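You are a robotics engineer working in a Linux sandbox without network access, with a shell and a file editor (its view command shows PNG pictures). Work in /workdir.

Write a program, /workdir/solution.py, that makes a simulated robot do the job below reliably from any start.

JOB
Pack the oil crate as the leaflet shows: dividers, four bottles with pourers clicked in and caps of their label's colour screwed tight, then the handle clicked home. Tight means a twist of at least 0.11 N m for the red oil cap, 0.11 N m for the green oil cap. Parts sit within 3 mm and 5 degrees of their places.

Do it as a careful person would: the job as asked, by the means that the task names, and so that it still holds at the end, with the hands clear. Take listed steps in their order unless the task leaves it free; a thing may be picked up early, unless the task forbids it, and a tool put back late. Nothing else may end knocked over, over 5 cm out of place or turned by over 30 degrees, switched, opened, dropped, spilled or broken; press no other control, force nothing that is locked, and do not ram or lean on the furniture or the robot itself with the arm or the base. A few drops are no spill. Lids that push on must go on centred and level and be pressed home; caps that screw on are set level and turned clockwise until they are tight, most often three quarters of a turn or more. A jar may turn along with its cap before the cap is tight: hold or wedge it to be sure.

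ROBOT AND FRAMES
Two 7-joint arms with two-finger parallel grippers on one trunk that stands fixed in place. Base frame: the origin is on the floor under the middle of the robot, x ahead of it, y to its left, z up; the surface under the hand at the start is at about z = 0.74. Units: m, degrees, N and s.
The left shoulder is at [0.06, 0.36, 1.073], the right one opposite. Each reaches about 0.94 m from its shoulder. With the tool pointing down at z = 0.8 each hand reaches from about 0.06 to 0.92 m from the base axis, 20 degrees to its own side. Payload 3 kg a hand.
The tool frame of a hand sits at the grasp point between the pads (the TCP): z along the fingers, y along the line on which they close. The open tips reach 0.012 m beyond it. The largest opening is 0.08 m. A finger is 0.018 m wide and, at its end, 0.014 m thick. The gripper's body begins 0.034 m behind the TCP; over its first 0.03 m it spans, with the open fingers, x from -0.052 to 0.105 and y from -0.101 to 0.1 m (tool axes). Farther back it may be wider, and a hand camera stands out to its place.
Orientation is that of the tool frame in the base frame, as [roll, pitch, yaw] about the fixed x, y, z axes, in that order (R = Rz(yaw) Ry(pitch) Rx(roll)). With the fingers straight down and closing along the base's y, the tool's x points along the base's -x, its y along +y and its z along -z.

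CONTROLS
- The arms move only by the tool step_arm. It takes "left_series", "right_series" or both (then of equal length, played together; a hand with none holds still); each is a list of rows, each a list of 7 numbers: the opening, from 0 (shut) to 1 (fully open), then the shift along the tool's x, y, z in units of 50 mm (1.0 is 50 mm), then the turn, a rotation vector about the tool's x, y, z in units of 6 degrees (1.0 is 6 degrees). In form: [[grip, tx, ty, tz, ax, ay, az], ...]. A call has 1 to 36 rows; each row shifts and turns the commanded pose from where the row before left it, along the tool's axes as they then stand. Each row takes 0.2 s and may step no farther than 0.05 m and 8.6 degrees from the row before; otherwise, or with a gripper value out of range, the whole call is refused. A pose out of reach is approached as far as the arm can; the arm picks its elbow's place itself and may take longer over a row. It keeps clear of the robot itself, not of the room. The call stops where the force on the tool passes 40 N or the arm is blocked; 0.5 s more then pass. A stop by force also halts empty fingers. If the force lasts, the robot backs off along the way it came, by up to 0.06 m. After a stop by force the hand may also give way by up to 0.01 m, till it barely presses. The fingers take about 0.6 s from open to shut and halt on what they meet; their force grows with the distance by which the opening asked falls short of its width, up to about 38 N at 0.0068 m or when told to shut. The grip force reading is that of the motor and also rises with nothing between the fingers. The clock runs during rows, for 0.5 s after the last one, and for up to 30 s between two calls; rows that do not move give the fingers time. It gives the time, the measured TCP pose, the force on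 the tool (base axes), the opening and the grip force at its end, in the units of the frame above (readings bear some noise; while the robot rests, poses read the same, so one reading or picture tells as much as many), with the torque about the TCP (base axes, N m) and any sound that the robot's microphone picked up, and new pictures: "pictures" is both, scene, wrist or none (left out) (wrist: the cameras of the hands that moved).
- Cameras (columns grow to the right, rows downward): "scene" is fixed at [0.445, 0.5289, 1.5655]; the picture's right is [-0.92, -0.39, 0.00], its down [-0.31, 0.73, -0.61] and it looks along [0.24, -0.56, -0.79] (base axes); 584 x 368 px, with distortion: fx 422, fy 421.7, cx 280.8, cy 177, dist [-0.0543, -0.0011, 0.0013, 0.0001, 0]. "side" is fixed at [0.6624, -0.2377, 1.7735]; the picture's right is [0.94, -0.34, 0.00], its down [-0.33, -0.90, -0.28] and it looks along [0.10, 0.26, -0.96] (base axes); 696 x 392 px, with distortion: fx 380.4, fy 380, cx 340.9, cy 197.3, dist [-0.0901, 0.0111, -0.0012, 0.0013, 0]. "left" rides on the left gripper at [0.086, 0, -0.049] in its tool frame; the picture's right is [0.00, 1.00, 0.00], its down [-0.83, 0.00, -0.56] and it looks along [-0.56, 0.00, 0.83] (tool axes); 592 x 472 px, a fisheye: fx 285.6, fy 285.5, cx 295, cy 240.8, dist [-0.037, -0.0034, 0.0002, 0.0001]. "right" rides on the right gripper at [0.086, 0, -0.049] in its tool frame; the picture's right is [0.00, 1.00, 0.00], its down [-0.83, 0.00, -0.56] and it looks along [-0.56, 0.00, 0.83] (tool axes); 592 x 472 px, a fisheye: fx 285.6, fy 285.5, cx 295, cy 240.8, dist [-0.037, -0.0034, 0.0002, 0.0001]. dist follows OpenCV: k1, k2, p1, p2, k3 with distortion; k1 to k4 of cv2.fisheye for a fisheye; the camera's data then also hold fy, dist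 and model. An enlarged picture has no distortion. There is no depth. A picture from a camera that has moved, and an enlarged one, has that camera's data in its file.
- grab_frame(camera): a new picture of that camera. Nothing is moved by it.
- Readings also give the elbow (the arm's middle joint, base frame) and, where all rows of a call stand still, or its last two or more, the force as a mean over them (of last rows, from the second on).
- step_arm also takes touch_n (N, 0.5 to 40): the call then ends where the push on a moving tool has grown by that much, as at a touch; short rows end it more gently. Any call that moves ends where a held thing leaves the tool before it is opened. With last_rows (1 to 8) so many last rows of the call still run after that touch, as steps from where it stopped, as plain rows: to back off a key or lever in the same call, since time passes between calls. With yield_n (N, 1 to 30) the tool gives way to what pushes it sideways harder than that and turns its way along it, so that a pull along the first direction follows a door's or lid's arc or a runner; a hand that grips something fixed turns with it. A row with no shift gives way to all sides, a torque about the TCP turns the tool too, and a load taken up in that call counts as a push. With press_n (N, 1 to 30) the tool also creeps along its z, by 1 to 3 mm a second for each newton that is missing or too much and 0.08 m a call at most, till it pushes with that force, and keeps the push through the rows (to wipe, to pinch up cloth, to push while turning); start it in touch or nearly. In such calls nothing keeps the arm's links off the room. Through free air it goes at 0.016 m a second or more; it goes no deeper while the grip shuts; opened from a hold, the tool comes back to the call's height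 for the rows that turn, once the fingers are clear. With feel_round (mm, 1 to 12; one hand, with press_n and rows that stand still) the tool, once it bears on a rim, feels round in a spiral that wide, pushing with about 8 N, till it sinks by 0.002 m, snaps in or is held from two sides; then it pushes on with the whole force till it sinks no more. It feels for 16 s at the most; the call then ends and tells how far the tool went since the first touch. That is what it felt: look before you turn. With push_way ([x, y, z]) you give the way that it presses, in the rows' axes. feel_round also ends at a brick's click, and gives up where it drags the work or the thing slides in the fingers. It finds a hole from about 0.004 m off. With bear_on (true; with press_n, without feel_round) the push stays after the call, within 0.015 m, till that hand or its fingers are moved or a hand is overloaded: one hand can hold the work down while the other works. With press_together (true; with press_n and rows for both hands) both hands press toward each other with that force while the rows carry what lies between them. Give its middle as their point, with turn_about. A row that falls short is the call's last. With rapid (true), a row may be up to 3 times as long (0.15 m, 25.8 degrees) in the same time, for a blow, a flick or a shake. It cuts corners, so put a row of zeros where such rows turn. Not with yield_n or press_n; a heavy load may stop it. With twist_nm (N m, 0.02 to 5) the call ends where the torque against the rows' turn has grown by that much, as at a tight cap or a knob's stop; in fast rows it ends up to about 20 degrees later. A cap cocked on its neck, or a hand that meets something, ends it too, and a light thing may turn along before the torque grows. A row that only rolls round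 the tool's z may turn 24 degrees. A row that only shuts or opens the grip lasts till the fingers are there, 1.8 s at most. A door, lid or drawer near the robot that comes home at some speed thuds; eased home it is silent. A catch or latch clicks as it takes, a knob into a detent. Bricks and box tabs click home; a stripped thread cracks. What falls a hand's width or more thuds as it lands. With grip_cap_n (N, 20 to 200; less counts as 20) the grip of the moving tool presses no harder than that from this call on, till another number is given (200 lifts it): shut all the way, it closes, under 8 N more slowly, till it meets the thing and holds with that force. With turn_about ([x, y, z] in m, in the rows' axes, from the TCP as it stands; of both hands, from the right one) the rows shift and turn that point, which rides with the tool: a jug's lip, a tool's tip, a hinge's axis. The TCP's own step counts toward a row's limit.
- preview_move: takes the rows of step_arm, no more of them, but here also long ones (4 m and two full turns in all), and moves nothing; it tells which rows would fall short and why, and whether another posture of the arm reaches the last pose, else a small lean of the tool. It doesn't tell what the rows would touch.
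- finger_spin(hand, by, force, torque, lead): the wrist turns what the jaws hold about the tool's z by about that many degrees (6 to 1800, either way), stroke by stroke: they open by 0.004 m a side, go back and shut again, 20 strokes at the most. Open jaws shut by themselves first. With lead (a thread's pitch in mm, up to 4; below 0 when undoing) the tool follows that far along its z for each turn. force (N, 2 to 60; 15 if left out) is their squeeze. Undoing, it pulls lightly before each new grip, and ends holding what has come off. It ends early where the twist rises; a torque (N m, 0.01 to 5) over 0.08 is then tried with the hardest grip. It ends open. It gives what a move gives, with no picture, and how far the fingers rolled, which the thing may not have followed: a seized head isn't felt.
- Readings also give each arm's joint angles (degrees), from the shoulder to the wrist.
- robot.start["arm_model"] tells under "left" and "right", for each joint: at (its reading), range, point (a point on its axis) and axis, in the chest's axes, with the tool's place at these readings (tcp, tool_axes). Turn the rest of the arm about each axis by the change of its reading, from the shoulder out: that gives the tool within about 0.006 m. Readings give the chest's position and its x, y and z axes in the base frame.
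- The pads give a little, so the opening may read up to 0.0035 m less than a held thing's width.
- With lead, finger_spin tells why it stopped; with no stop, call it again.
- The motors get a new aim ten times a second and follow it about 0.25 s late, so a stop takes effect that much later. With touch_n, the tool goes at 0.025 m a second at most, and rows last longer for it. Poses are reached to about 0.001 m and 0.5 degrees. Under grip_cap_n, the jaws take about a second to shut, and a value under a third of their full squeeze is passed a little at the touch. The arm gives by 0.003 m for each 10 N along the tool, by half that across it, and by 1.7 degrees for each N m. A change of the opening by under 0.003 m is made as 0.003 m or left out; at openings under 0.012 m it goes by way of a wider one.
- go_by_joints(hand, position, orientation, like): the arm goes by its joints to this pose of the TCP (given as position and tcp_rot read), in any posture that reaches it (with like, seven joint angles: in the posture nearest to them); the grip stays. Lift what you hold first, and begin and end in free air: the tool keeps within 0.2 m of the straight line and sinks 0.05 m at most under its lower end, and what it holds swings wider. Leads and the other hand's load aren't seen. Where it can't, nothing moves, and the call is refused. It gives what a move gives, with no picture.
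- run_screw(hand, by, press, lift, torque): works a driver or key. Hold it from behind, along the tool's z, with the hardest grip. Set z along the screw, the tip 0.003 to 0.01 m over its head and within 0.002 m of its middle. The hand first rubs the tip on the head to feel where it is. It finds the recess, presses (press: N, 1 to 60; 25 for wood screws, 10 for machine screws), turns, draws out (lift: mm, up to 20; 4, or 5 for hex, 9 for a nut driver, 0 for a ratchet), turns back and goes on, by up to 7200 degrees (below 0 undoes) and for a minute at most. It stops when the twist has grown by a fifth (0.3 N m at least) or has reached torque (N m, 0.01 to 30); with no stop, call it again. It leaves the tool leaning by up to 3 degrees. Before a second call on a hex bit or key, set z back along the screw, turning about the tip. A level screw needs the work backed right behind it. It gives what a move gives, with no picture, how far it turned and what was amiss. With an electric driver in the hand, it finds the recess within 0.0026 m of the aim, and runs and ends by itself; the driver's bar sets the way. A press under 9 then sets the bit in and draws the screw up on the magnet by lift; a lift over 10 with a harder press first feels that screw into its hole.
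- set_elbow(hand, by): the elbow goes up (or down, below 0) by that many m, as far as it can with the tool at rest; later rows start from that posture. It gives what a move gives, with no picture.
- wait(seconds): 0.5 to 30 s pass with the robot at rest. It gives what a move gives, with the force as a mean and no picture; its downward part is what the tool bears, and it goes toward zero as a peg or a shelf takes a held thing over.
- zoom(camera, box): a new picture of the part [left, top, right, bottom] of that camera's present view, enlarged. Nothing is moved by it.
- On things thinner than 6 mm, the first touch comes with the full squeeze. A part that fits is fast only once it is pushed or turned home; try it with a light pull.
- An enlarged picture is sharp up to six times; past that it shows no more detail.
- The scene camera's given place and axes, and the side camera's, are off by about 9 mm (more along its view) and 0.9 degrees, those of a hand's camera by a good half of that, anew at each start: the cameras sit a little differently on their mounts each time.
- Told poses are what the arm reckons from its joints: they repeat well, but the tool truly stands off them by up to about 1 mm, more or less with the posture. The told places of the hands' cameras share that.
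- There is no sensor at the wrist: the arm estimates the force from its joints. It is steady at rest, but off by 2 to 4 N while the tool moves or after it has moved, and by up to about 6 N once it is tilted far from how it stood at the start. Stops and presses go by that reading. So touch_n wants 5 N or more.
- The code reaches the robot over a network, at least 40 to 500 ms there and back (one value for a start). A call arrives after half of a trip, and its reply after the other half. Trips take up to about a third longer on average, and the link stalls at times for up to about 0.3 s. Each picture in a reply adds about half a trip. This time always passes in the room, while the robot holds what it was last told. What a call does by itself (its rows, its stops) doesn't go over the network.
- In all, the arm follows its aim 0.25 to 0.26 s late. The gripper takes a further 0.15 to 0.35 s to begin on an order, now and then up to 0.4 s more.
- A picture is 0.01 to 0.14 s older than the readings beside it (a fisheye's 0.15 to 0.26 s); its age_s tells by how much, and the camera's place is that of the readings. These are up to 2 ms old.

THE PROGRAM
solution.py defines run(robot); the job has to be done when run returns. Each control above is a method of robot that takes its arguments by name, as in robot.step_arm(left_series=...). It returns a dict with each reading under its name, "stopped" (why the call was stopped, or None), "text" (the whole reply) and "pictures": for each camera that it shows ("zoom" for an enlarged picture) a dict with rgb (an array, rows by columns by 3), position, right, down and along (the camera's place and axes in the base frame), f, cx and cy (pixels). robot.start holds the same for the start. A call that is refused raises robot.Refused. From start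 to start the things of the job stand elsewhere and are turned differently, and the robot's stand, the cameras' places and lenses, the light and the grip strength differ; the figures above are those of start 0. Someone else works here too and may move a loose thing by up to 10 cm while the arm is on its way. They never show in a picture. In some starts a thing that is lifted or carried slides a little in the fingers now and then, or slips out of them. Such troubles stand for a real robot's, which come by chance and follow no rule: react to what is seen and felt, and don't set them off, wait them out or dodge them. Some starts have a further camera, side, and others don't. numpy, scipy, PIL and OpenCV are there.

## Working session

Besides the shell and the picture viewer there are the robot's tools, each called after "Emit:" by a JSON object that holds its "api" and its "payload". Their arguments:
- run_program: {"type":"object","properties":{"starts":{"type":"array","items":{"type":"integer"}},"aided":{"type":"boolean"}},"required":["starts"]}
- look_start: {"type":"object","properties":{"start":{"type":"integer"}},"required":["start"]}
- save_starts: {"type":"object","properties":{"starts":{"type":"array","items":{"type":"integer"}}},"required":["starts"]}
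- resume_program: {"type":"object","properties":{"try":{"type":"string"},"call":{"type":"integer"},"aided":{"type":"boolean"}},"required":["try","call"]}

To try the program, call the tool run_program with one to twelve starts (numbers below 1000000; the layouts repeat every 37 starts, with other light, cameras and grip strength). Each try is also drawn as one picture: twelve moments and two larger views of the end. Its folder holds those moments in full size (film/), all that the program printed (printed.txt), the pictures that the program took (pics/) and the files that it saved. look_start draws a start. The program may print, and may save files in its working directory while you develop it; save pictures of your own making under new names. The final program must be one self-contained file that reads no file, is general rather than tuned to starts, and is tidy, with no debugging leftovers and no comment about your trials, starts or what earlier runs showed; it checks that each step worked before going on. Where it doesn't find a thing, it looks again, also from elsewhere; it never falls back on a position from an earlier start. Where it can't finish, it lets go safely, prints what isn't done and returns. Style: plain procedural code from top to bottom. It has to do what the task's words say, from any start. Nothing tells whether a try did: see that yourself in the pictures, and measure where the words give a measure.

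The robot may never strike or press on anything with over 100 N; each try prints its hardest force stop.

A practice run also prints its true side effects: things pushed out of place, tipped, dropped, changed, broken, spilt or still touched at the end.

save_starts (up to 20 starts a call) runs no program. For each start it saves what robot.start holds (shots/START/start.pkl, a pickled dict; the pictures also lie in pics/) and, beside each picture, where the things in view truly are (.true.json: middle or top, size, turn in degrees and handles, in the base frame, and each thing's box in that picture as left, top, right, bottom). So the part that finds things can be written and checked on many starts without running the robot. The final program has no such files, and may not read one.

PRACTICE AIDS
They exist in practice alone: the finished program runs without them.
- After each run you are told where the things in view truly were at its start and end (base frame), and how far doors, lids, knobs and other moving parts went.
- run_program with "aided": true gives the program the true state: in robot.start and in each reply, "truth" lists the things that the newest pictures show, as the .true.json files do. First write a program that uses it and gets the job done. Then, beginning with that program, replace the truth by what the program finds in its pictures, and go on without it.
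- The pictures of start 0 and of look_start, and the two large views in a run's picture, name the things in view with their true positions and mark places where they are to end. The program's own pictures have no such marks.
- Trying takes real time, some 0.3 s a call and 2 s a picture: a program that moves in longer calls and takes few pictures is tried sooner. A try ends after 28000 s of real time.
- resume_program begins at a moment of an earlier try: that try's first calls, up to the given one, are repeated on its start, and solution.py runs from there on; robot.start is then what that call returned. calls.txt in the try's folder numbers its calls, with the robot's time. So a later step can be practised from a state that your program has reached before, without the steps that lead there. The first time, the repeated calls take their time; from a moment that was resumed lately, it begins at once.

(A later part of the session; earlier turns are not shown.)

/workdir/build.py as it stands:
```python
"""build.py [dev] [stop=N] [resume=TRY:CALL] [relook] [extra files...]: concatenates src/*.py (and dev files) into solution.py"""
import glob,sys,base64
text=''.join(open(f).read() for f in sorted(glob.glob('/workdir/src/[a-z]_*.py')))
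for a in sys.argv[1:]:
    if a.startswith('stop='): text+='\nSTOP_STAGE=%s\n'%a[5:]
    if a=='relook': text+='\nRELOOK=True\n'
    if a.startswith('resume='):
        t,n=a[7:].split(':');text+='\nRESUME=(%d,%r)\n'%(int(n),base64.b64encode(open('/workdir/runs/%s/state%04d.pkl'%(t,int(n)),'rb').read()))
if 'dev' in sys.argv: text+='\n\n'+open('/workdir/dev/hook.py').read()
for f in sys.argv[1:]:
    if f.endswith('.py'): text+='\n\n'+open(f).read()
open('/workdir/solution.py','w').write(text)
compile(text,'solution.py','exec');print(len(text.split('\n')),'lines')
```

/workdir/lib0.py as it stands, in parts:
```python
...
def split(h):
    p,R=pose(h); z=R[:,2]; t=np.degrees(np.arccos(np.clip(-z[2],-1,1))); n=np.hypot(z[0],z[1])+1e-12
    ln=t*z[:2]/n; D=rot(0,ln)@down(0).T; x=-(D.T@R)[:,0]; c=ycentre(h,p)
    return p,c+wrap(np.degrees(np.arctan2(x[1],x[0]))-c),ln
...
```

View /workdir/view/leaf.png

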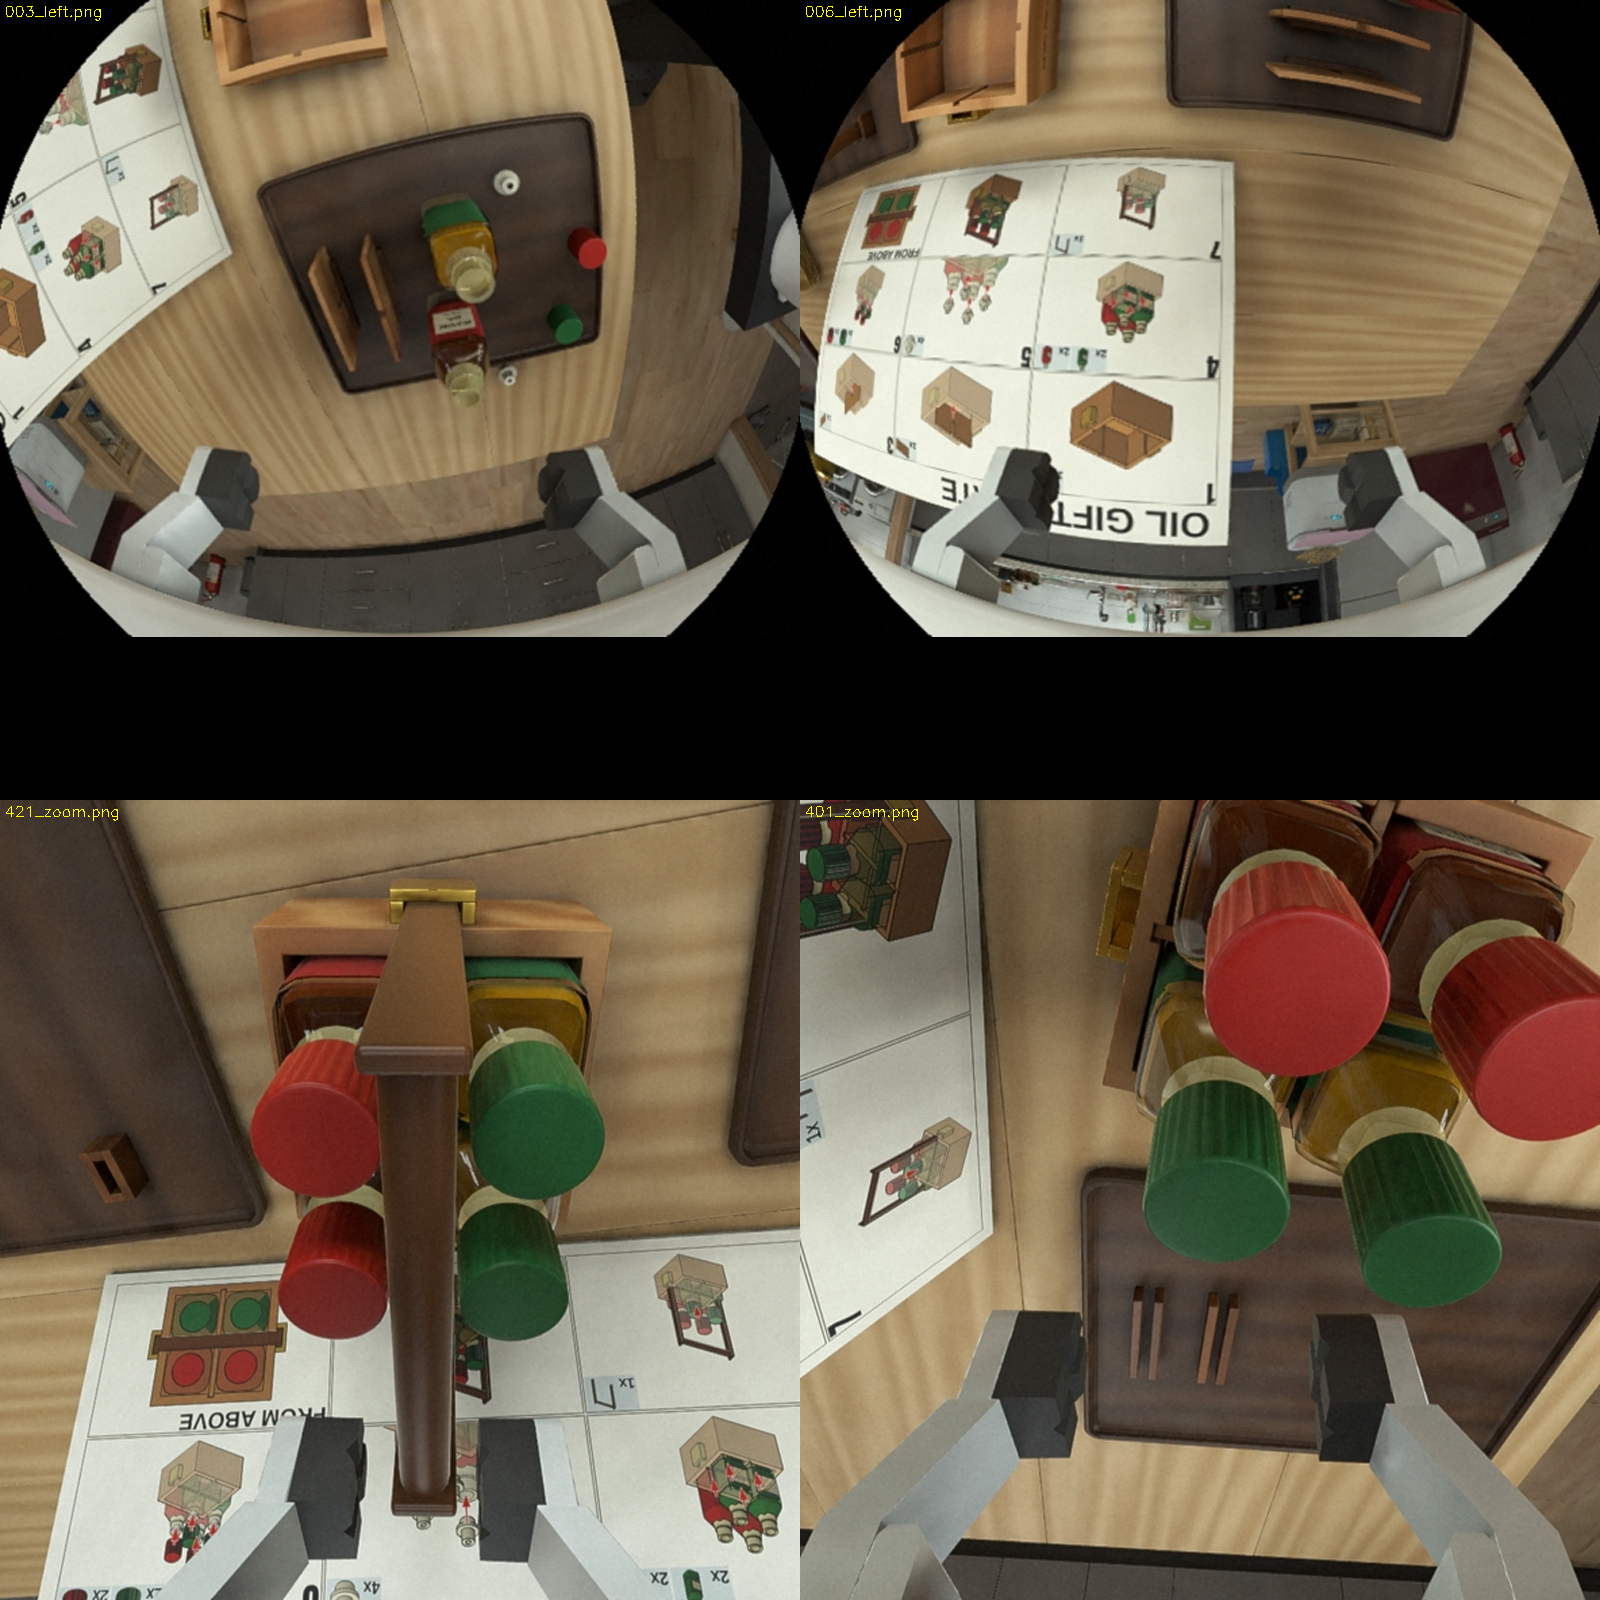

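```bash
cd /workdir && cat > /tmp/leaf.py <<'E'
import glob,cv2,numpy as np,re
seen={}
for d in sorted(glob.glob('runs/0*_start*'),reverse=True):
    s=int(d.split('start')[1])%37
    if s in seen: continue
    f=glob.glob(d+'/pics/00[67]_right.png')
    if f and len(glob.glob(d+'/pics/003_left.png')): seen[s]=f[0]
tiles=[]
for s in sorted(seen):
    im=cv2.imread(seen[s]);t=im[40:330,300:592].copy();t=cv2.resize(t,(240,240),interpolation=cv2.INTER_AREA)
    cv2.putText(t,str(s),(3,18),0,0.6,(0,255,255),2);tiles.append(t)
print(len(tiles))
while len(tiles)%8: tiles.append(tiles[0]*0)
cv2.imwrite('view/leaf_all.png',np.vstack([np.hstack(tiles[i:i+8]) for i in range(0,len(tiles),8)]))
E
python /tmp/leaf.py
```

```text
37
```

View /workdir/view/leaf_all.png

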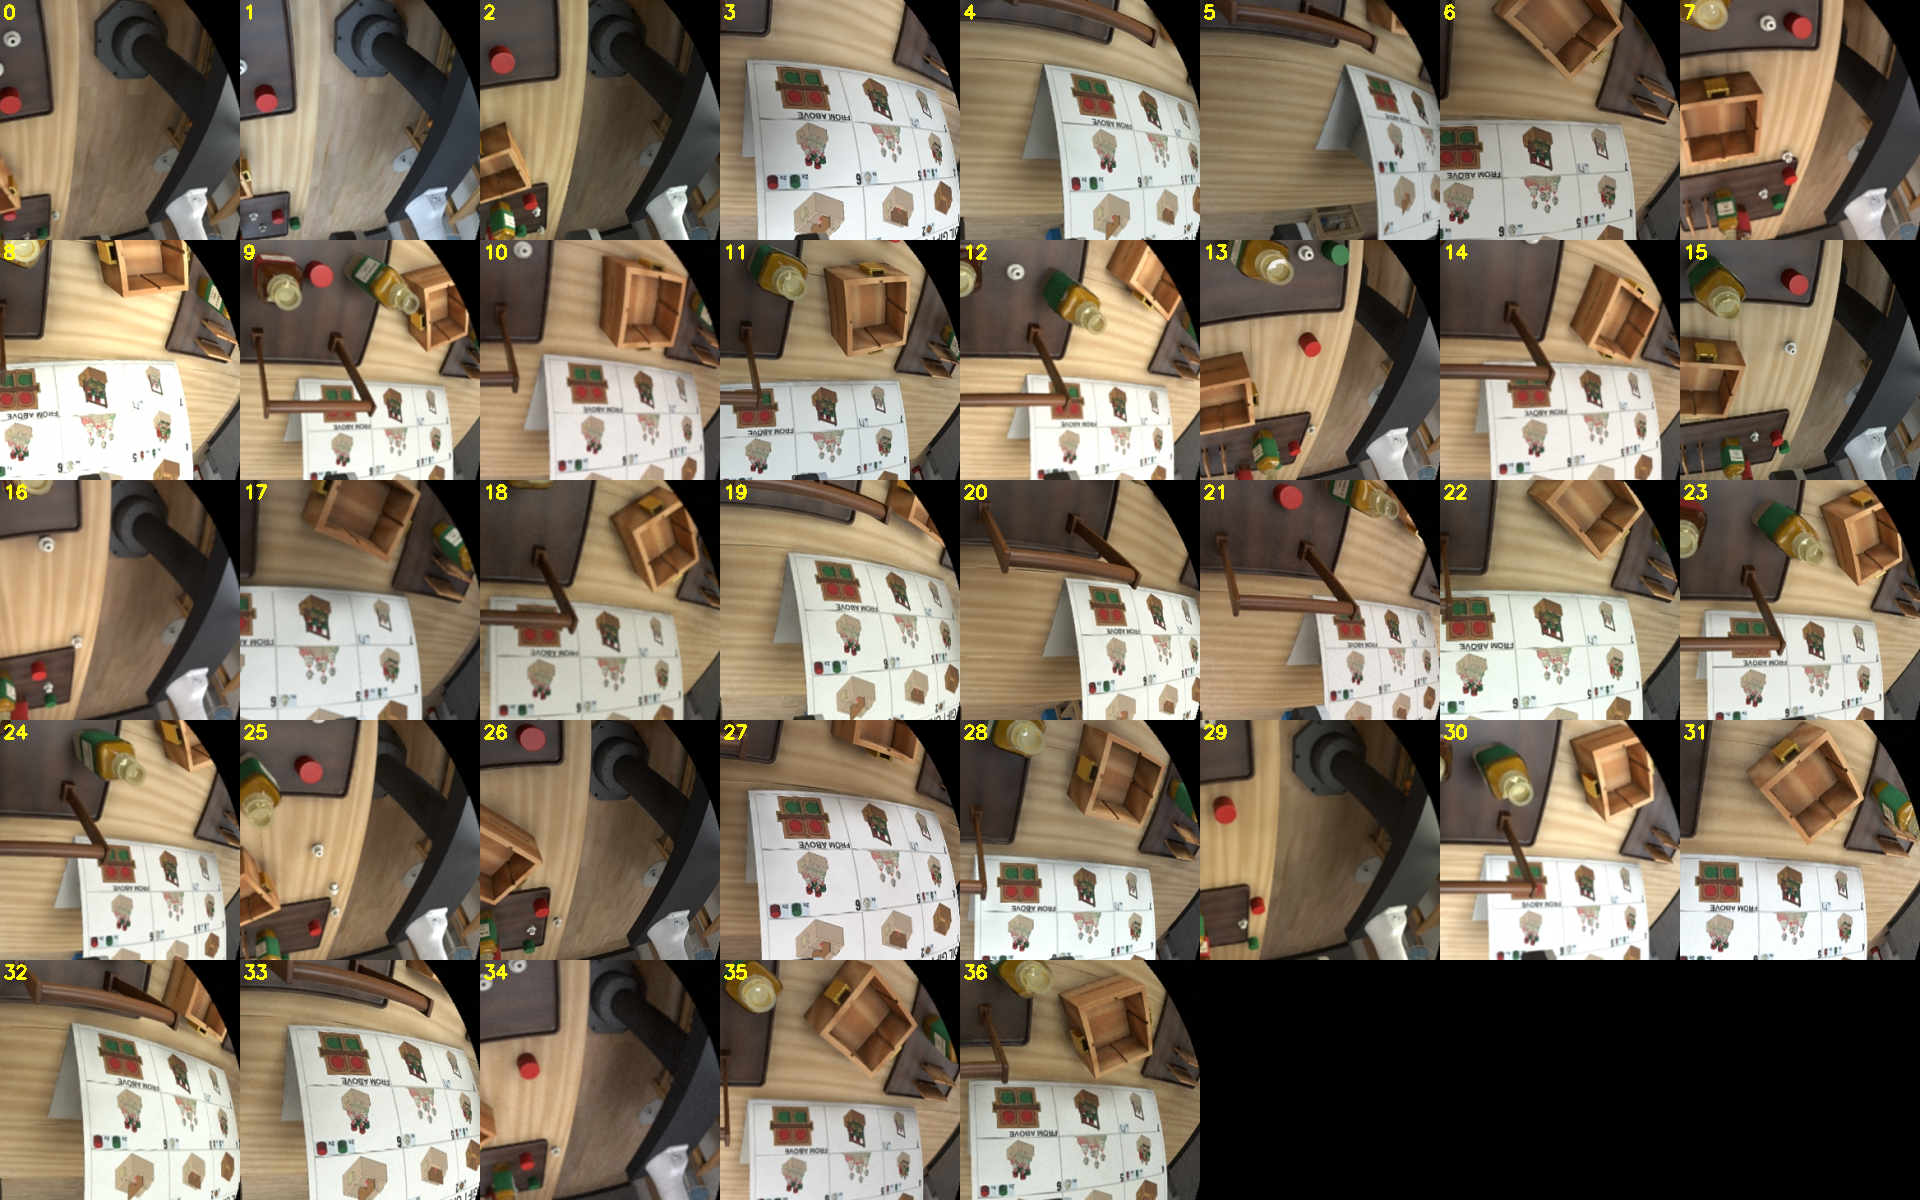

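```bash
cd /workdir && python build.py dev
```

```text
2524 lines
```

Emit:
{"api": "run_program", "payload": {"starts": [145,146,147,148,149,150,151,152,153,154,155,156], "aided": true}}

```text
start 145: the program ran to its end; ended at 976 s after 388 calls; force stops 0; side effects: none; picture: runs/060_start145/film.png
truly, at the start (base frame, m): oil gift crate middle [0.772, -0.06, 0.773], turned 128.0 degrees; slotted divider middle [0.797, 0.202, 0.773], turned -89.0 degrees; slotted divider middle [0.842, 0.203, 0.773], turned -89.0 degrees; sesame oil bottle middle [0.724, 0.277, 0.809], turned -133.0 degrees; sesame oil bottle middle [0.705, -0.366, 0.809], turned 152.0 degrees; perilla oil bottle middle [0.69, 0.158, 0.809], turned -83.0 degrees; perilla oil bottle middle [0.747, -0.272, 0.809], turned 29.0 degrees; oil pourer middle [0.664, 0.306, 0.756], turned -105.0 degrees; red oil cap middle [0.628, 0.127, 0.76], turned 126.0 degrees; oil pourer middle [0.627, -0.308, 0.756], turned -33.0 degrees; red oil cap middle [0.623, -0.146, 0.755], turned -62.0 degrees; oil pourer middle [0.553, 0.116, 0.751], turned 64.0 degrees; green oil cap middle [0.605, 0.261, 0.76], turned -6.0 degrees; oil pourer middle [0.672, -0.289, 0.756], turned 0.0 degrees; green oil cap middle [0.553, -0.386, 0.755], turned 89.0 degrees; crate handle middle [0.83, -0.325, 0.825], turned -90.0 degrees
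truly, at the end (base frame, m): oil gift crate middle [0.696, -0.042, 0.773], turned 124.0 degrees; slotted divider middle [0.696, -0.042, 0.776], turned -146.0 degrees; sesame oil bottle middle [0.688, -0.079, 0.812], turned 124.0 degrees; sesame oil bottle middle [0.659, -0.035, 0.812], turned 127.0 degrees; perilla oil bottle middle [0.704, -0.006, 0.812], turned -56.0 degrees; perilla oil bottle middle [0.733, -0.049, 0.812], turned 124.0 degrees; red oil cap middle [0.688, -0.079, 0.879], turned 145.0 degrees; red oil cap middle [0.659, -0.035, 0.879], turned -57.0 degrees; green oil cap middle [0.704, -0.006, 0.879], turned -24.0 degrees; green oil cap middle [0.733, -0.049, 0.879], turned 77.0 degrees; crate handle middle [0.696, -0.042, 0.856], turned -56.0 degrees
Trouble: the crate slipped out of the left hand.
The crate is packed.
VERDICT 16 []

start 146: the program ran to its end; ended at 1193 s after 402 calls; force stops 0; side effects: none; picture: runs/060_start146/film.png
truly, at the start (base frame, m): oil gift crate middle [0.781, -0.119, 0.773], turned 62.0 degrees; slotted divider middle [0.845, 0.135, 0.773], turned -90.0 degrees; slotted divider middle [0.89, 0.134, 0.773], turned -90.0 degrees; sesame oil bottle middle [0.756, 0.233, 0.809], turned 104.0 degrees; sesame oil bottle middle [0.743, -0.41, 0.809], turned 70.0 degrees; perilla oil bottle middle [0.757, 0.065, 0.809], turned 37.0 degrees; perilla oil bottle middle [0.751, -0.288, 0.809], turned 50.0 degrees; oil pourer middle [0.727, 0.15, 0.756], turned 9.0 degrees; red oil cap middle [0.663, 0.037, 0.76], turned -112.0 degrees; oil pourer middle [0.663, -0.413, 0.756], turned -27.0 degrees; red oil cap middle [0.66, -0.297, 0.76], turned 157.0 degrees; oil pourer middle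 [0.663, 0.115, 0.756], turned -96.0 degrees; green oil cap middle [0.67, 0.22, 0.76], turned -90.0 degrees; oil pourer middle [0.662, -0.205, 0.751], turned -39.0 degrees; green oil cap middle [0.711, -0.472, 0.76], turned -107.0 degrees; crate handle middle [0.88, -0.375, 0.825], turned -90.0 degrees
truly, at the end (base frame, m): oil gift crate middle [0.647, -0.08, 0.773], turned 92.0 degrees; slotted divider middle [0.647, -0.08, 0.776], turned -88.0 degrees; slotted divider middle [0.647, -0.08, 0.776], turned 2.0 degrees; sesame oil bottle middle [0.62, -0.053, 0.812], turned 93.0 degrees; sesame oil bottle middle [0.62, -0.107, 0.812], turned 92.0 degrees; perilla oil bottle middle [0.675, -0.106, 0.812], turned 93.0 degrees; perilla oil bottle middle [0.673, -0.053, 0.812], turned 92.0 degrees; red oil cap middle [0.62, -0.053, 0.879], turned -75.0 degrees; red oil cap middle [0.62, -0.107, 0.879], turned 157.0 degrees; green oil cap middle [0.675, -0.106, 0.879], turned -71.0 degrees; green oil cap middle [0.673, -0.053, 0.879], turned -149.0 degrees; crate handle middle [0.647, -0.08, 0.856], turned -88.0 degrees
The crate is packed.
VERDICT 15 []

start 147: the program ran to its end; ended at 968 s after 366 calls; force stops 0; side effects: none; picture: runs/060_start147/film.png
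truly, at the start (base frame, m): oil gift crate middle [0.784, -0.089, 0.773], turned 122.0 degrees; slotted divider middle [0.795, 0.185, 0.773], turned -90.0 degrees; slotted divider middle [0.84, 0.185, 0.773], turned -90.0 degrees; sesame oil bottle middle [0.727, 0.259, 0.809], turned -94.0 degrees; sesame oil bottle middle [0.739, -0.37, 0.809], turned -76.0 degrees; perilla oil bottle middle [0.69, 0.129, 0.809], turned -130.0 degrees; perilla oil bottle middle [0.731, -0.249, 0.809], turned -42.0 degrees; oil pourer middle [0.587, 0.228, 0.756], turned 113.0 degrees; red oil cap middle [0.633, 0.196, 0.76], turned 167.0 degrees; oil pourer middle [0.634, -0.381, 0.756], turned -86.0 degrees; red oil cap middle [0.619, -0.134, 0.755], turned 152.0 degrees; oil pourer middle [0.555, 0.173, 0.751], turned -35.0 degrees; green oil cap middle [0.688, 0.337, 0.755], turned 150.0 degrees; oil pourer middle [0.646, -0.285, 0.756], turned 165.0 degrees; green oil cap middle [0.569, -0.278, 0.76], turned 49.0 degrees; crate handle middle [0.811, -0.34, 0.825], turned -86.0 degrees
truly, at the end (base frame, m): oil gift crate middle [0.681, -0.023, 0.773], turned 166.0 degrees; slotted divider middle [0.681, -0.023, 0.776], turned -104.0 degrees; sesame oil bottle middle [0.648, -0.042, 0.812], turned 166.0 degrees; sesame oil bottle middle [0.699, -0.055, 0.812], turned -14.0 degrees; perilla oil bottle middle [0.661, 0.009, 0.812], turned 167.0 degrees; perilla oil bottle middle [0.714, -0.005, 0.812], turned -14.0 degrees; red oil cap middle [0.648, -0.042, 0.879], turned 139.0 degrees; red oil cap middle [0.699, -0.055, 0.879], turned 108.0 degrees; green oil cap middle [0.714, -0.005, 0.879], turned 179.0 degrees; green oil cap middle [0.661, 0.009, 0.879], turned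 66.0 degrees; crate handle middle [0.681, -0.023, 0.856], turned -14.0 degrees; handle tray middle [0.706, -0.347, 0.752], turned -86.0 degrees
The crate is packed.
VERDICT 16 []

start 148: the program ran to its end; ended at 1102 s after 453 calls; force stops 0; side effects: none; picture: runs/060_start148/film.png
truly, at the start (base frame, m): oil gift crate middle [0.769, 0.006, 0.773], turned 13.0 degrees; slotted divider middle [0.845, 0.235, 0.773], turned -90.0 degrees; slotted divider middle [0.89, 0.235, 0.773], turned -90.0 degrees; sesame oil bottle middle [0.794, 0.297, 0.809], turned -57.0 degrees; sesame oil bottle middle [0.782, -0.293, 0.809], turned -61.0 degrees; perilla oil bottle middle [0.796, 0.209, 0.809], turned 26.0 degrees; perilla oil bottle middle [0.768, -0.216, 0.809], turned -88.0 degrees; oil pourer middle [0.697, 0.311, 0.756], turned 63.0 degrees; red oil cap middle [0.731, 0.143, 0.76], turned -2.0 degrees; oil pourer middle [0.669, -0.283, 0.756], turned 30.0 degrees; red oil cap middle [0.687, -0.188, 0.76], turned 29.0 degrees; oil pourer middle [0.606, 0.212, 0.751], turned 109.0 degrees; green oil cap middle [0.647, 0.305, 0.76], turned -5.0 degrees; oil pourer middle [0.698, -0.24, 0.756], turned -88.0 degrees; green oil cap middle [0.695, -0.347, 0.76], turned 168.0 degrees; crate handle middle [0.879, -0.263, 0.825], turned -88.0 degrees
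truly, at the end (base frame, m): oil gift crate middle [0.695, 0.006, 0.773], turned 10.0 degrees; slotted divider middle [0.695, 0.007, 0.776], turned -170.0 degrees; slotted divider middle [0.695, 0.007, 0.776], turned -80.0 degrees; sesame oil bottle middle [0.663, 0.028, 0.812], turned 10.0 degrees; sesame oil bottle middle [0.717, 0.037, 0.812], turned 10.0 degrees; perilla oil bottle middle [0.726, -0.015, 0.812], turned 12.0 degrees; perilla oil bottle middle [0.673, -0.024, 0.812], turned -170.0 degrees; red oil cap middle [0.717, 0.037, 0.879], turned -50.0 degrees; red oil cap middle [0.663, 0.028, 0.879], turned -21.0 degrees; green oil cap middle [0.726, -0.015, 0.879], turned -42.0 degrees; green oil cap middle [0.673, -0.024, 0.879], turned 164.0 degrees; crate handle middle [0.695, 0.006, 0.856], turned -170.0 degrees
The crate is packed.
VERDICT 15 []

start 149: the program ran to its end; ended at 1121 s after 432 calls; force stops 0; side effects: none; picture: runs/060_start149/film.png
truly, at the start (base frame, m): oil gift crate middle [0.775, -0.036, 0.773], turned 8.0 degrees; slotted divider middle [0.845, 0.235, 0.773], turned -90.0 degrees; slotted divider middle [0.89, 0.235, 0.773], turned -90.0 degrees; sesame oil bottle middle [0.791, 0.284, 0.809], turned -55.0 degrees; sesame oil bottle middle [0.806, -0.286, 0.809], turned 61.0 degrees; perilla oil bottle middle [0.792, 0.179, 0.809], turned 33.0 degrees; perilla oil bottle middle [0.801, -0.182, 0.809], turned 46.0 degrees; oil pourer middle [0.7, 0.263, 0.756], turned -90.0 degrees; red oil cap middle [0.654, 0.2, 0.76], turned 135.0 degrees; oil pourer middle [0.695, -0.287, 0.756], turned -89.0 degrees; red oil cap middle [0.663, -0.175, 0.76], turned -89.0 degrees; oil pourer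 middle [0.719, 0.182, 0.756], turned -169.0 degrees; green oil cap middle [0.603, 0.269, 0.755], turned -14.0 degrees; oil pourer middle [0.694, -0.231, 0.756], turned -89.0 degrees; green oil cap middle [0.811, -0.421, 0.755], turned 86.0 degrees; crate handle middle [0.875, -0.254, 0.825], turned -89.0 degrees
truly, at the end (base frame, m): oil gift crate middle [0.689, -0.018, 0.773], turned 9.0 degrees; slotted divider middle [0.689, -0.018, 0.776], turned 9.0 degrees; slotted divider middle [0.689, -0.018, 0.776], turned -81.0 degrees; sesame oil bottle middle [0.712, 0.012, 0.812], turned 9.0 degrees; sesame oil bottle middle [0.659, 0.004, 0.812], turned -171.0 degrees; perilla oil bottle middle [0.667, -0.049, 0.812], turned 11.0 degrees; perilla oil bottle middle [0.719, -0.041, 0.812], turned 9.0 degrees; red oil cap middle [0.659, 0.004, 0.879], turned 98.0 degrees; red oil cap middle [0.712, 0.012, 0.879], turned -94.0 degrees; green oil cap middle [0.667, -0.049, 0.879], turned -33.0 degrees; green oil cap middle [0.719, -0.041, 0.879], turned 139.0 degrees; crate handle middle [0.689, -0.018, 0.856], turned -171.0 degrees
Trouble: the red bottle slipped out of the left hand.
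The crate is packed.
VERDICT 15 []

start 150: the program ran to its end; ended at 1169 s after 424 calls; force stops 0; side effects: none; picture: runs/060_start150/film.png
truly, at the start (base frame, m): oil gift crate middle [0.705, -0.045, 0.773], turned -74.0 degrees; slotted divider middle [0.795, 0.218, 0.773], turned -87.0 degrees; slotted divider middle [0.84, 0.22, 0.773], turned -87.0 degrees; sesame oil bottle middle [0.726, 0.226, 0.809], turned -109.0 degrees; sesame oil bottle middle [0.755, -0.36, 0.809], turned -39.0 degrees; perilla oil bottle middle [0.7, 0.143, 0.809], turned 128.0 degrees; perilla oil bottle middle [0.744, -0.24, 0.809], turned -90.0 degrees; oil pourer middle [0.584, 0.316, 0.756], turned 117.0 degrees; red oil cap middle [0.625, 0.123, 0.76], turned -87.0 degrees; oil pourer middle [0.687, -0.376, 0.756], turned 102.0 degrees; red oil cap middle [0.66, -0.245, 0.76], turned -128.0 degrees; oil pourer middle [0.604, 0.187, 0.756], turned -63.0 degrees; green oil cap middle [0.65, 0.29, 0.76], turned -167.0 degrees; oil pourer middle [0.648, -0.39, 0.756], turned 174.0 degrees; green oil cap middle [0.678, -0.472, 0.755], turned -168.0 degrees; crate handle middle [0.83, -0.325, 0.825], turned -90.0 degrees
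truly, at the end (base frame, m): oil gift crate middle [0.685, -0.026, 0.773], turned -75.0 degrees; sesame oil bottle middle [0.665, -0.059, 0.812], turned -75.0 degrees; sesame oil bottle middle [0.653, -0.008, 0.812], turned -74.0 degrees; perilla oil bottle middle [0.704, 0.005, 0.812], turned 105.0 degrees; perilla oil bottle middle [0.718, -0.045, 0.812], turned -75.0 degrees; red oil cap middle [0.653, -0.008, 0.879], turned -85.0 degrees; red oil cap middle [0.665, -0.059, 0.879], turned -144.0 degrees; green oil cap middle [0.704, 0.005, 0.879], turned -122.0 degrees; green oil cap middle [0.718, -0.045, 0.879], turned 164.0 degrees; crate handle middle [0.685, -0.026, 0.856], turned -75.0 degrees
Trouble: the red bottle slipped out of the right hand.
Trouble: the green bottle slipped out of the right hand.
The crate is packed.
VERDICT 16 []

start 151: the program ran to its end; ended at 970 s after 393 calls; force stops 0; side effects: none; picture: runs/060_start151/film.png
truly, at the start (base frame, m): oil gift crate middle [0.579, -0.15, 0.773], turned 176.0 degrees; slotted divider middle [0.698, 0.113, 0.773], turned -91.0 degrees; slotted divider middle [0.743, 0.112, 0.773], turned -91.0 degrees; sesame oil bottle middle [0.624, 0.164, 0.809], turned -91.0 degrees; sesame oil bottle middle [0.62, -0.425, 0.809], turned -90.0 degrees; perilla oil bottle middle [0.641, 0.075, 0.809], turned 124.0 degrees; perilla oil bottle middle [0.587, -0.308, 0.809], turned -49.0 degrees; oil pourer middle [0.524, 0.168, 0.756], turned -14.0 degrees; red oil cap middle [0.456, 0.113, 0.755], turned 100.0 degrees; oil pourer middle [0.587, -0.374, 0.756], turned -10.0 degrees; red oil cap middle [0.515, -0.321, 0.76], turned 82.0 degrees; oil pourer middle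 [0.454, 0.04, 0.751], turned 80.0 degrees; green oil cap middle [0.61, 0.282, 0.755], turned -60.0 degrees; oil pourer middle [0.527, -0.39, 0.756], turned 35.0 degrees; green oil cap middle [0.552, -0.462, 0.76], turned -169.0 degrees; crate handle middle [0.73, -0.375, 0.825], turned -90.0 degrees
truly, at the end (base frame, m): oil gift crate middle [0.583, -0.148, 0.773], turned 179.0 degrees; slotted divider middle [0.584, -0.148, 0.776], turned -91.0 degrees; sesame oil bottle middle [0.558, -0.121, 0.812], turned 178.0 degrees; sesame oil bottle middle [0.61, -0.122, 0.812], turned -2.0 degrees; perilla oil bottle middle [0.609, -0.176, 0.812], turned 179.0 degrees; perilla oil bottle middle [0.557, -0.174, 0.812], turned 0.0 degrees; red oil cap middle [0.558, -0.121, 0.879], turned 53.0 degrees; red oil cap middle [0.61, -0.122, 0.879], turned 110.0 degrees; green oil cap middle [0.557, -0.174, 0.879], turned -45.0 degrees; green oil cap middle [0.609, -0.176, 0.879], turned 144.0 degrees; crate handle middle [0.583, -0.148, 0.856], turned 179.0 degrees; handle tray middle [0.625, -0.375, 0.752], turned -90.0 degrees
The crate is packed.
VERDICT 15 []

start 152: the program ran to its end; ended at 1064 s after 380 calls; force stops 0; side effects: none; picture: runs/060_start152/film.png
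truly, at the start (base frame, m): oil gift crate middle [0.633, 0.044, 0.773], turned 124.0 degrees; slotted divider middle [0.695, 0.285, 0.773], turned -90.0 degrees; slotted divider middle [0.74, 0.285, 0.773], turned -90.0 degrees; sesame oil bottle middle [0.646, 0.31, 0.809], turned 94.0 degrees; sesame oil bottle middle [0.603, -0.271, 0.809], turned -91.0 degrees; perilla oil bottle middle [0.588, 0.21, 0.809], turned -28.0 degrees; perilla oil bottle middle [0.618, -0.14, 0.809], turned 92.0 degrees; oil pourer middle [0.539, 0.432, 0.751], turned -157.0 degrees; red oil cap middle [0.516, 0.223, 0.76], turned -102.0 degrees; oil pourer middle [0.533, -0.247, 0.756], turned -91.0 degrees; red oil cap middle [0.511, -0.177, 0.76], turned -134.0 degrees; oil pourer middle [0.452, 0.236, 0.751], turned 53.0 degrees; green oil cap middle [0.505, 0.33, 0.76], turned 169.0 degrees; oil pourer middle [0.564, -0.181, 0.756], turned 153.0 degrees; green oil cap middle [0.472, -0.363, 0.755], turned -43.0 degrees; crate handle middle [0.714, -0.224, 0.825], turned -91.0 degrees
truly, at the end (base frame, m): oil gift crate middle [0.638, 0.038, 0.773], turned 129.0 degrees; sesame oil bottle middle [0.6, 0.042, 0.812], turned 130.0 degrees; sesame oil bottle middle [0.633, 0.001, 0.812], turned -51.0 degrees; perilla oil bottle middle [0.676, 0.034, 0.812], turned -49.0 degrees; perilla oil bottle middle [0.643, 0.076, 0.812], turned 129.0 degrees; red oil cap middle [0.6, 0.042, 0.879], turned -106.0 degrees; red oil cap middle [0.633, 0.001, 0.879], turned -81.0 degrees; green oil cap middle [0.643, 0.076, 0.879], turned 72.0 degrees; green oil cap middle [0.676, 0.034, 0.879], turned -33.0 degrees; crate handle middle [0.638, 0.038, 0.856], turned -51.0 degrees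; divider tray middle [0.625, 0.285, 0.748], turned -90.0 degrees; handle tray middle [0.609, -0.221, 0.752], turned -91.0 degrees
The crate is packed.
VERDICT 18 []

start 153: the program ran to its end; ended at 1051 s after 396 calls; force stops 0; side effects: none; picture: runs/060_start153/film.png
truly, at the start (base frame, m): oil gift crate middle [0.642, 0.004, 0.773], turned 103.0 degrees; slotted divider middle [0.695, 0.285, 0.773], turned -90.0 degrees; slotted divider middle [0.74, 0.285, 0.773], turned -90.0 degrees; sesame oil bottle middle [0.625, 0.319, 0.809], turned 6.0 degrees; sesame oil bottle middle [0.627, -0.287, 0.809], turned 3.0 degrees; perilla oil bottle middle [0.62, 0.194, 0.809], turned 68.0 degrees; perilla oil bottle middle [0.654, -0.205, 0.809], turned 116.0 degrees; oil pourer middle [0.562, 0.344, 0.756], turned -45.0 degrees; red oil cap middle [0.537, 0.214, 0.76], turned -124.0 degrees; oil pourer middle [0.55, -0.253, 0.756], turned -90.0 degrees; red oil cap middle [0.52, -0.14, 0.76], turned -90.0 degrees; oil pourer middle [0.447, 0.242, 0.751], turned -63.0 degrees; green oil cap middle [0.496, 0.303, 0.76], turned 27.0 degrees; oil pourer middle [0.582, -0.184, 0.756], turned 25.0 degrees; green oil cap middle [0.492, -0.252, 0.76], turned -33.0 degrees; crate handle middle [0.73, -0.225, 0.825], turned -90.0 degrees
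truly, at the end (base frame, m): oil gift crate middle [0.646, -0.002, 0.773], turned 104.0 degrees; sesame oil bottle middle [0.626, -0.034, 0.812], turned -77.0 degrees; sesame oil bottle middle [0.613, 0.017, 0.812], turned 105.0 degrees; perilla oil bottle middle [0.666, 0.03, 0.812], turned 104.0 degrees; perilla oil bottle middle [0.678, -0.021, 0.812], turned 106.0 degrees; red oil cap middle [0.627, -0.034, 0.879], turned -110.0 degrees; red oil cap middle [0.613, 0.017, 0.879], turned -44.0 degrees; green oil cap middle [0.666, 0.03, 0.879], turned -2.0 degrees; green oil cap middle [0.678, -0.021, 0.879], turned -60.0 degrees; crate handle middle [0.646, -0.002, 0.856], turned -75.0 degrees; divider tray middle [0.625, 0.285, 0.748], turned -90.0 degrees; handle tray middle [0.625, -0.225, 0.752], turned -90.0 degrees
The crate is packed.
VERDICT 18 []

start 154: the program ran to its end; ended at 1196 s after 482 calls; force stops 0; side effects: none; picture: runs/060_start154/film.png
truly, at the start (base frame, m): oil gift crate middle [0.732, -0.173, 0.773], turned 56.0 degrees; slotted divider middle [0.795, 0.085, 0.773], turned -90.0 degrees; slotted divider middle [0.84, 0.085, 0.773], turned -90.0 degrees; sesame oil bottle middle [0.745, 0.148, 0.809], turned 28.0 degrees; sesame oil bottle middle [0.738, -0.484, 0.809], turned -169.0 degrees; perilla oil bottle middle [0.688, 0.012, 0.809], turned -120.0 degrees; perilla oil bottle middle [0.733, -0.368, 0.809], turned 162.0 degrees; oil pourer middle [0.621, 0.137, 0.756], turned 25.0 degrees; red oil cap middle [0.601, 0.053, 0.76], turned -144.0 degrees; oil pourer middle [0.729, -0.427, 0.756], turned 178.0 degrees; red oil cap middle [0.649, -0.358, 0.76], turned -6.0 degrees; oil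 pourer middle [0.537, -0.022, 0.75], turned -138.0 degrees; green oil cap middle [0.595, 0.192, 0.76], turned -128.0 degrees; oil pourer middle [0.662, -0.451, 0.756], turned 132.0 degrees; green oil cap middle [0.559, -0.336, 0.755], turned 142.0 degrees; crate handle middle [0.833, -0.436, 0.825], turned -92.0 degrees
truly, at the end (base frame, m): oil gift crate middle [0.606, -0.137, 0.773], turned 13.0 degrees; slotted divider middle [0.606, -0.137, 0.776], turned -167.0 degrees; slotted divider middle [0.606, -0.137, 0.776], turned -77.0 degrees; sesame oil bottle middle [0.625, -0.104, 0.812], turned 13.0 degrees; sesame oil bottle middle [0.574, -0.116, 0.812], turned -167.0 degrees; perilla oil bottle middle [0.586, -0.169, 0.812], turned -165.0 degrees; perilla oil bottle middle [0.638, -0.157, 0.812], turned -167.0 degrees; red oil cap middle [0.625, -0.104, 0.879], turned -159.0 degrees; red oil cap middle [0.574, -0.116, 0.879], turned -23.0 degrees; green oil cap middle [0.586, -0.169, 0.879], turned -122.0 degrees; green oil cap middle [0.638, -0.157, 0.879], turned 110.0 degrees; crate handle middle [0.606, -0.137, 0.856], turned -167.0 degrees; handle tray middle [0.728, -0.433, 0.752], turned -92.0 degrees
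Trouble: the green bottle slipped out of the right hand.
The crate is packed.
VERDICT 16 []

start 155: the program ran to its end; ended at 1119 s after 419 calls; force stops 0; side effects: none; picture: runs/060_start155/film.png
truly, at the start (base frame, m): oil gift crate middle [0.645, -0.147, 0.773], turned 91.0 degrees; slotted divider middle [0.678, 0.146, 0.773], turned -87.0 degrees; slotted divider middle [0.723, 0.148, 0.773], turned -87.0 degrees; sesame oil bottle middle [0.6, 0.178, 0.809], turned -127.0 degrees; sesame oil bottle middle [0.627, -0.435, 0.809], turned 127.0 degrees; perilla oil bottle middle [0.637, 0.1, 0.809], turned -176.0 degrees; perilla oil bottle middle [0.657, -0.332, 0.809], turned -118.0 degrees; oil pourer middle [0.494, -0.01, 0.751], turned 49.0 degrees; red oil cap middle [0.478, 0.051, 0.76], turned -105.0 degrees; oil pourer middle [0.55, -0.403, 0.756], turned -90.0 degrees; red oil cap middle [0.52, -0.29, 0.76], turned -90.0 degrees; oil pourer middle [0.534, 0.111, 0.756], turned -87.0 degrees; green oil cap middle [0.485, 0.161, 0.76], turned 55.0 degrees; oil pourer middle [0.564, -0.29, 0.756], turned -106.0 degrees; green oil cap middle [0.501, -0.375, 0.76], turned 25.0 degrees; crate handle middle [0.73, -0.375, 0.825], turned -90.0 degrees
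truly, at the end (base frame, m): oil gift crate middle [0.631, -0.101, 0.773], turned 89.0 degrees; slotted divider middle [0.631, -0.102, 0.776], turned -1.0 degrees; sesame oil bottle middle [0.606, -0.073, 0.812], turned -91.0 degrees; sesame oil bottle middle [0.604, -0.127, 0.812], turned -91.0 degrees; perilla oil bottle middle [0.657, -0.129, 0.812], turned 91.0 degrees; perilla oil bottle middle [0.658, -0.076, 0.812], turned -91.0 degrees; red oil cap middle [0.604, -0.127, 0.879], turned -151.0 degrees; red oil cap middle [0.606, -0.073, 0.879], turned -88.0 degrees; green oil cap middle [0.657, -0.129, 0.879], turned 103.0 degrees; green oil cap middle [0.658, -0.076, 0.879], turned -24.0 degrees; crate handle middle [0.631, -0.101, 0.856], turned -91.0 degrees; handle tray middle [0.625, -0.375, 0.752], turned -90.0 degrees
Trouble: the crate isn't where it was.
Trouble: the pourer slipped out of the right hand.
The crate is packed.
VERDICT 17 []

start 156: the program ran to its end; ended at 960 s after 384 calls; force stops 0; side effects: none; picture: runs/060_start156/film.png
truly, at the start (base frame, m): oil gift crate middle [0.701, -0.122, 0.773], turned -71.0 degrees; slotted divider middle [0.795, 0.135, 0.773], turned -90.0 degrees; slotted divider middle [0.84, 0.135, 0.773], turned -90.0 degrees; sesame oil bottle middle [0.717, 0.2, 0.809], turned -54.0 degrees; sesame oil bottle middle [0.648, -0.39, 0.809], turned 106.0 degrees; perilla oil bottle middle [0.726, 0.059, 0.809], turned -177.0 degrees; perilla oil bottle middle [0.723, -0.295, 0.809], turned -114.0 degrees; oil pourer middle [0.626, 0.166, 0.756], turned -36.0 degrees; red oil cap middle [0.554, 0.045, 0.755], turned 115.0 degrees; oil pourer middle [0.719, -0.358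, 0.756], turned -13.0 degrees; red oil cap middle [0.625, -0.276, 0.76], turned -87.0 degrees; oil pourer middle [0.622, 0.103, 0.756], turned 28.0 degrees; green oil cap middle [0.729, 0.281, 0.755], turned 23.0 degrees; oil pourer middle [0.662, -0.321, 0.756], turned -57.0 degrees; green oil cap middle [0.56, -0.521, 0.755], turned 32.0 degrees; crate handle middle [0.83, -0.375, 0.825], turned -90.0 degrees
truly, at the end (base frame, m): oil gift crate middle [0.636, -0.093, 0.773], turned -69.0 degrees; sesame oil bottle middle [0.603, -0.077, 0.812], turned -69.0 degrees; sesame oil bottle middle [0.622, -0.127, 0.812], turned 113.0 degrees; perilla oil bottle middle [0.671, -0.109, 0.812], turned 111.0 degrees; perilla oil bottle middle [0.652, -0.058, 0.812], turned -68.0 degrees; red oil cap middle [0.622, -0.127, 0.879], turned 108.0 degrees; red oil cap middle [0.603, -0.077, 0.879], turned -111.0 degrees; green oil cap middle [0.652, -0.058, 0.879], turned 87.0 degrees; green oil cap middle [0.671, -0.109, 0.879], turned 37.0 degrees; crate handle middle [0.636, -0.093, 0.856], turned -69.0 degrees; handle tray middle [0.725, -0.375, 0.752], turned -90.0 degrees
The crate is packed.
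VERDICT 14 []
```

```bash
cd /workdir && python tools/sm.py 060 900
```

```text
060_start145 976s: 9 Jr | 15 TROUBLE the crate slipped out of the left hand | 19 TRUTH crate None off by [ 18. -12. -25.] tilt 0 | 25 Jr | 133 EASE green bottle True h 1.2 wiggles ['0.9246>2.4'] | VERDICT 16 [] out0
060_start146 1190s: 9 Jl | 42 Jr | VERDICT 15 [] out0
060_start147 967s: VERDICT 16 [] out0
060_start148 1101s: 63 STOCK missing [] [('divider', [0.859, 0.235, 0.773], 172)] | 65 Jr | 287 EASE red cap False h 11.9 wiggles [] | 294 EASE red cap False h 12.6 wiggles [] | VERDICT 15 [] out0
060_start149 1120s: 16 grip green bottle True q 0.73 n 332 change [ 0.3 -0. 1.5] [ 0.3 0.3 -7.6] err [-1. 0.4 0.6] yaw -0.5 tilt 0.4/0 | 54 Jr | 89 TROUBLE the red bottle slipped out of the left hand | 125 grip green bottle True q 0.74 n 332 change [0.9 0. 2.6] [-0.4 0.3 4.1] err [-0.2 0.7 0.1] yaw 0.2 tilt 0.2/0 | 235 Jr | VERDICT 15 [] out0
060_start150 1167s: 9 Jr | 92 grip red bottle True q 0.65 n 350 change [ 0.5 -0.1 0.9] [-0.1 0.3 -4.2] err [-0.2 0.7 1.1] yaw 0.2 tilt 0.5/0 | 111 TROUBLE the red bottle slipped out of the right hand | 121 Jl | 143 TROUBLE the green bottle slipped out of the right hand | 153 Jl | 333 EASE green cap False h 11.7 wiggles [] | 345 HOME green cap False [-1.3 -0.2 10.8] ([0.683, -0.024], -75. | VERDICT 16 [] out0
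060_start151 969s: 9 Jr | 381 EASE handle True h 2.6 wiggles ['0.9494>2.8'] | VERDICT 15 [] out0
060_start152 1062s: 7 STOCK missing [] [('pourer', [0.538, 0.434, 0.751], 112)] | 10 INSPECT pourer [0.54, 0.432, 0.752] q 0.86 err [ 0.8 -0. 0.5] yaw 0.0 tilt 0.0/0 | 183 Jr | 218 EASE red cap False h 11.9 wiggles [] | 223 EASE red cap False h 15.6 wiggles [] | 228 EASE red cap False h 12.6 wiggles [] | VERDICT 18 [] out0
060_start153 1050s: 193 Jr | 353 HOME green cap False [-1.2 1.1 5.9] ([0.646, -0.002], 105. | VERDICT 18 [] out0
060_start154 1196s: 7 STOCK missing [] [('pourer', [0.536, -0.021, 0.751], 64)] | 9 Jr | 11 INSPECT pourer [0.537, -0.022, 0.751] q 0.69 err [-0.5 0.2 0.7] yaw 0.0 tilt 112.0/112 | 25 INSPECT pourer [0.558, -0.09, 0.751] q 0.70 err [-0.5 0.7 0.4] yaw 0.0 tilt 64.0/64 | 27 Jr | 41 Jl | 44 INSPECT pourer [0.557, -0.088, 0.752] q 0.83 err [-0.1 -0. 0.5] yaw 0.0 tilt 0.0/0 | 46 Jr | 149 grip red bottle True q 0.46 n 332 wide 0.77 change [0.2 0. 4.4] [-0.3 0.4 -0.9] err [-0.4 0.2 0.3] yaw -0.2 tilt 0.5 | 190 TROUBLE the green bottle slipped out of the right hand | 200 Jl | VERDICT 16 [] out0
060_start155 1118s: 9 Jr | 10 TRUTH crate None off by [61. -6. 0.] tilt 0 | 10 TROUBLE the crate isn't where it was | 158 TROUBLE the pourer slipped out of the right hand | 168 Jr | VERDICT 17 [] out0
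060_start156 959s: VERDICT 14 [] out0
```

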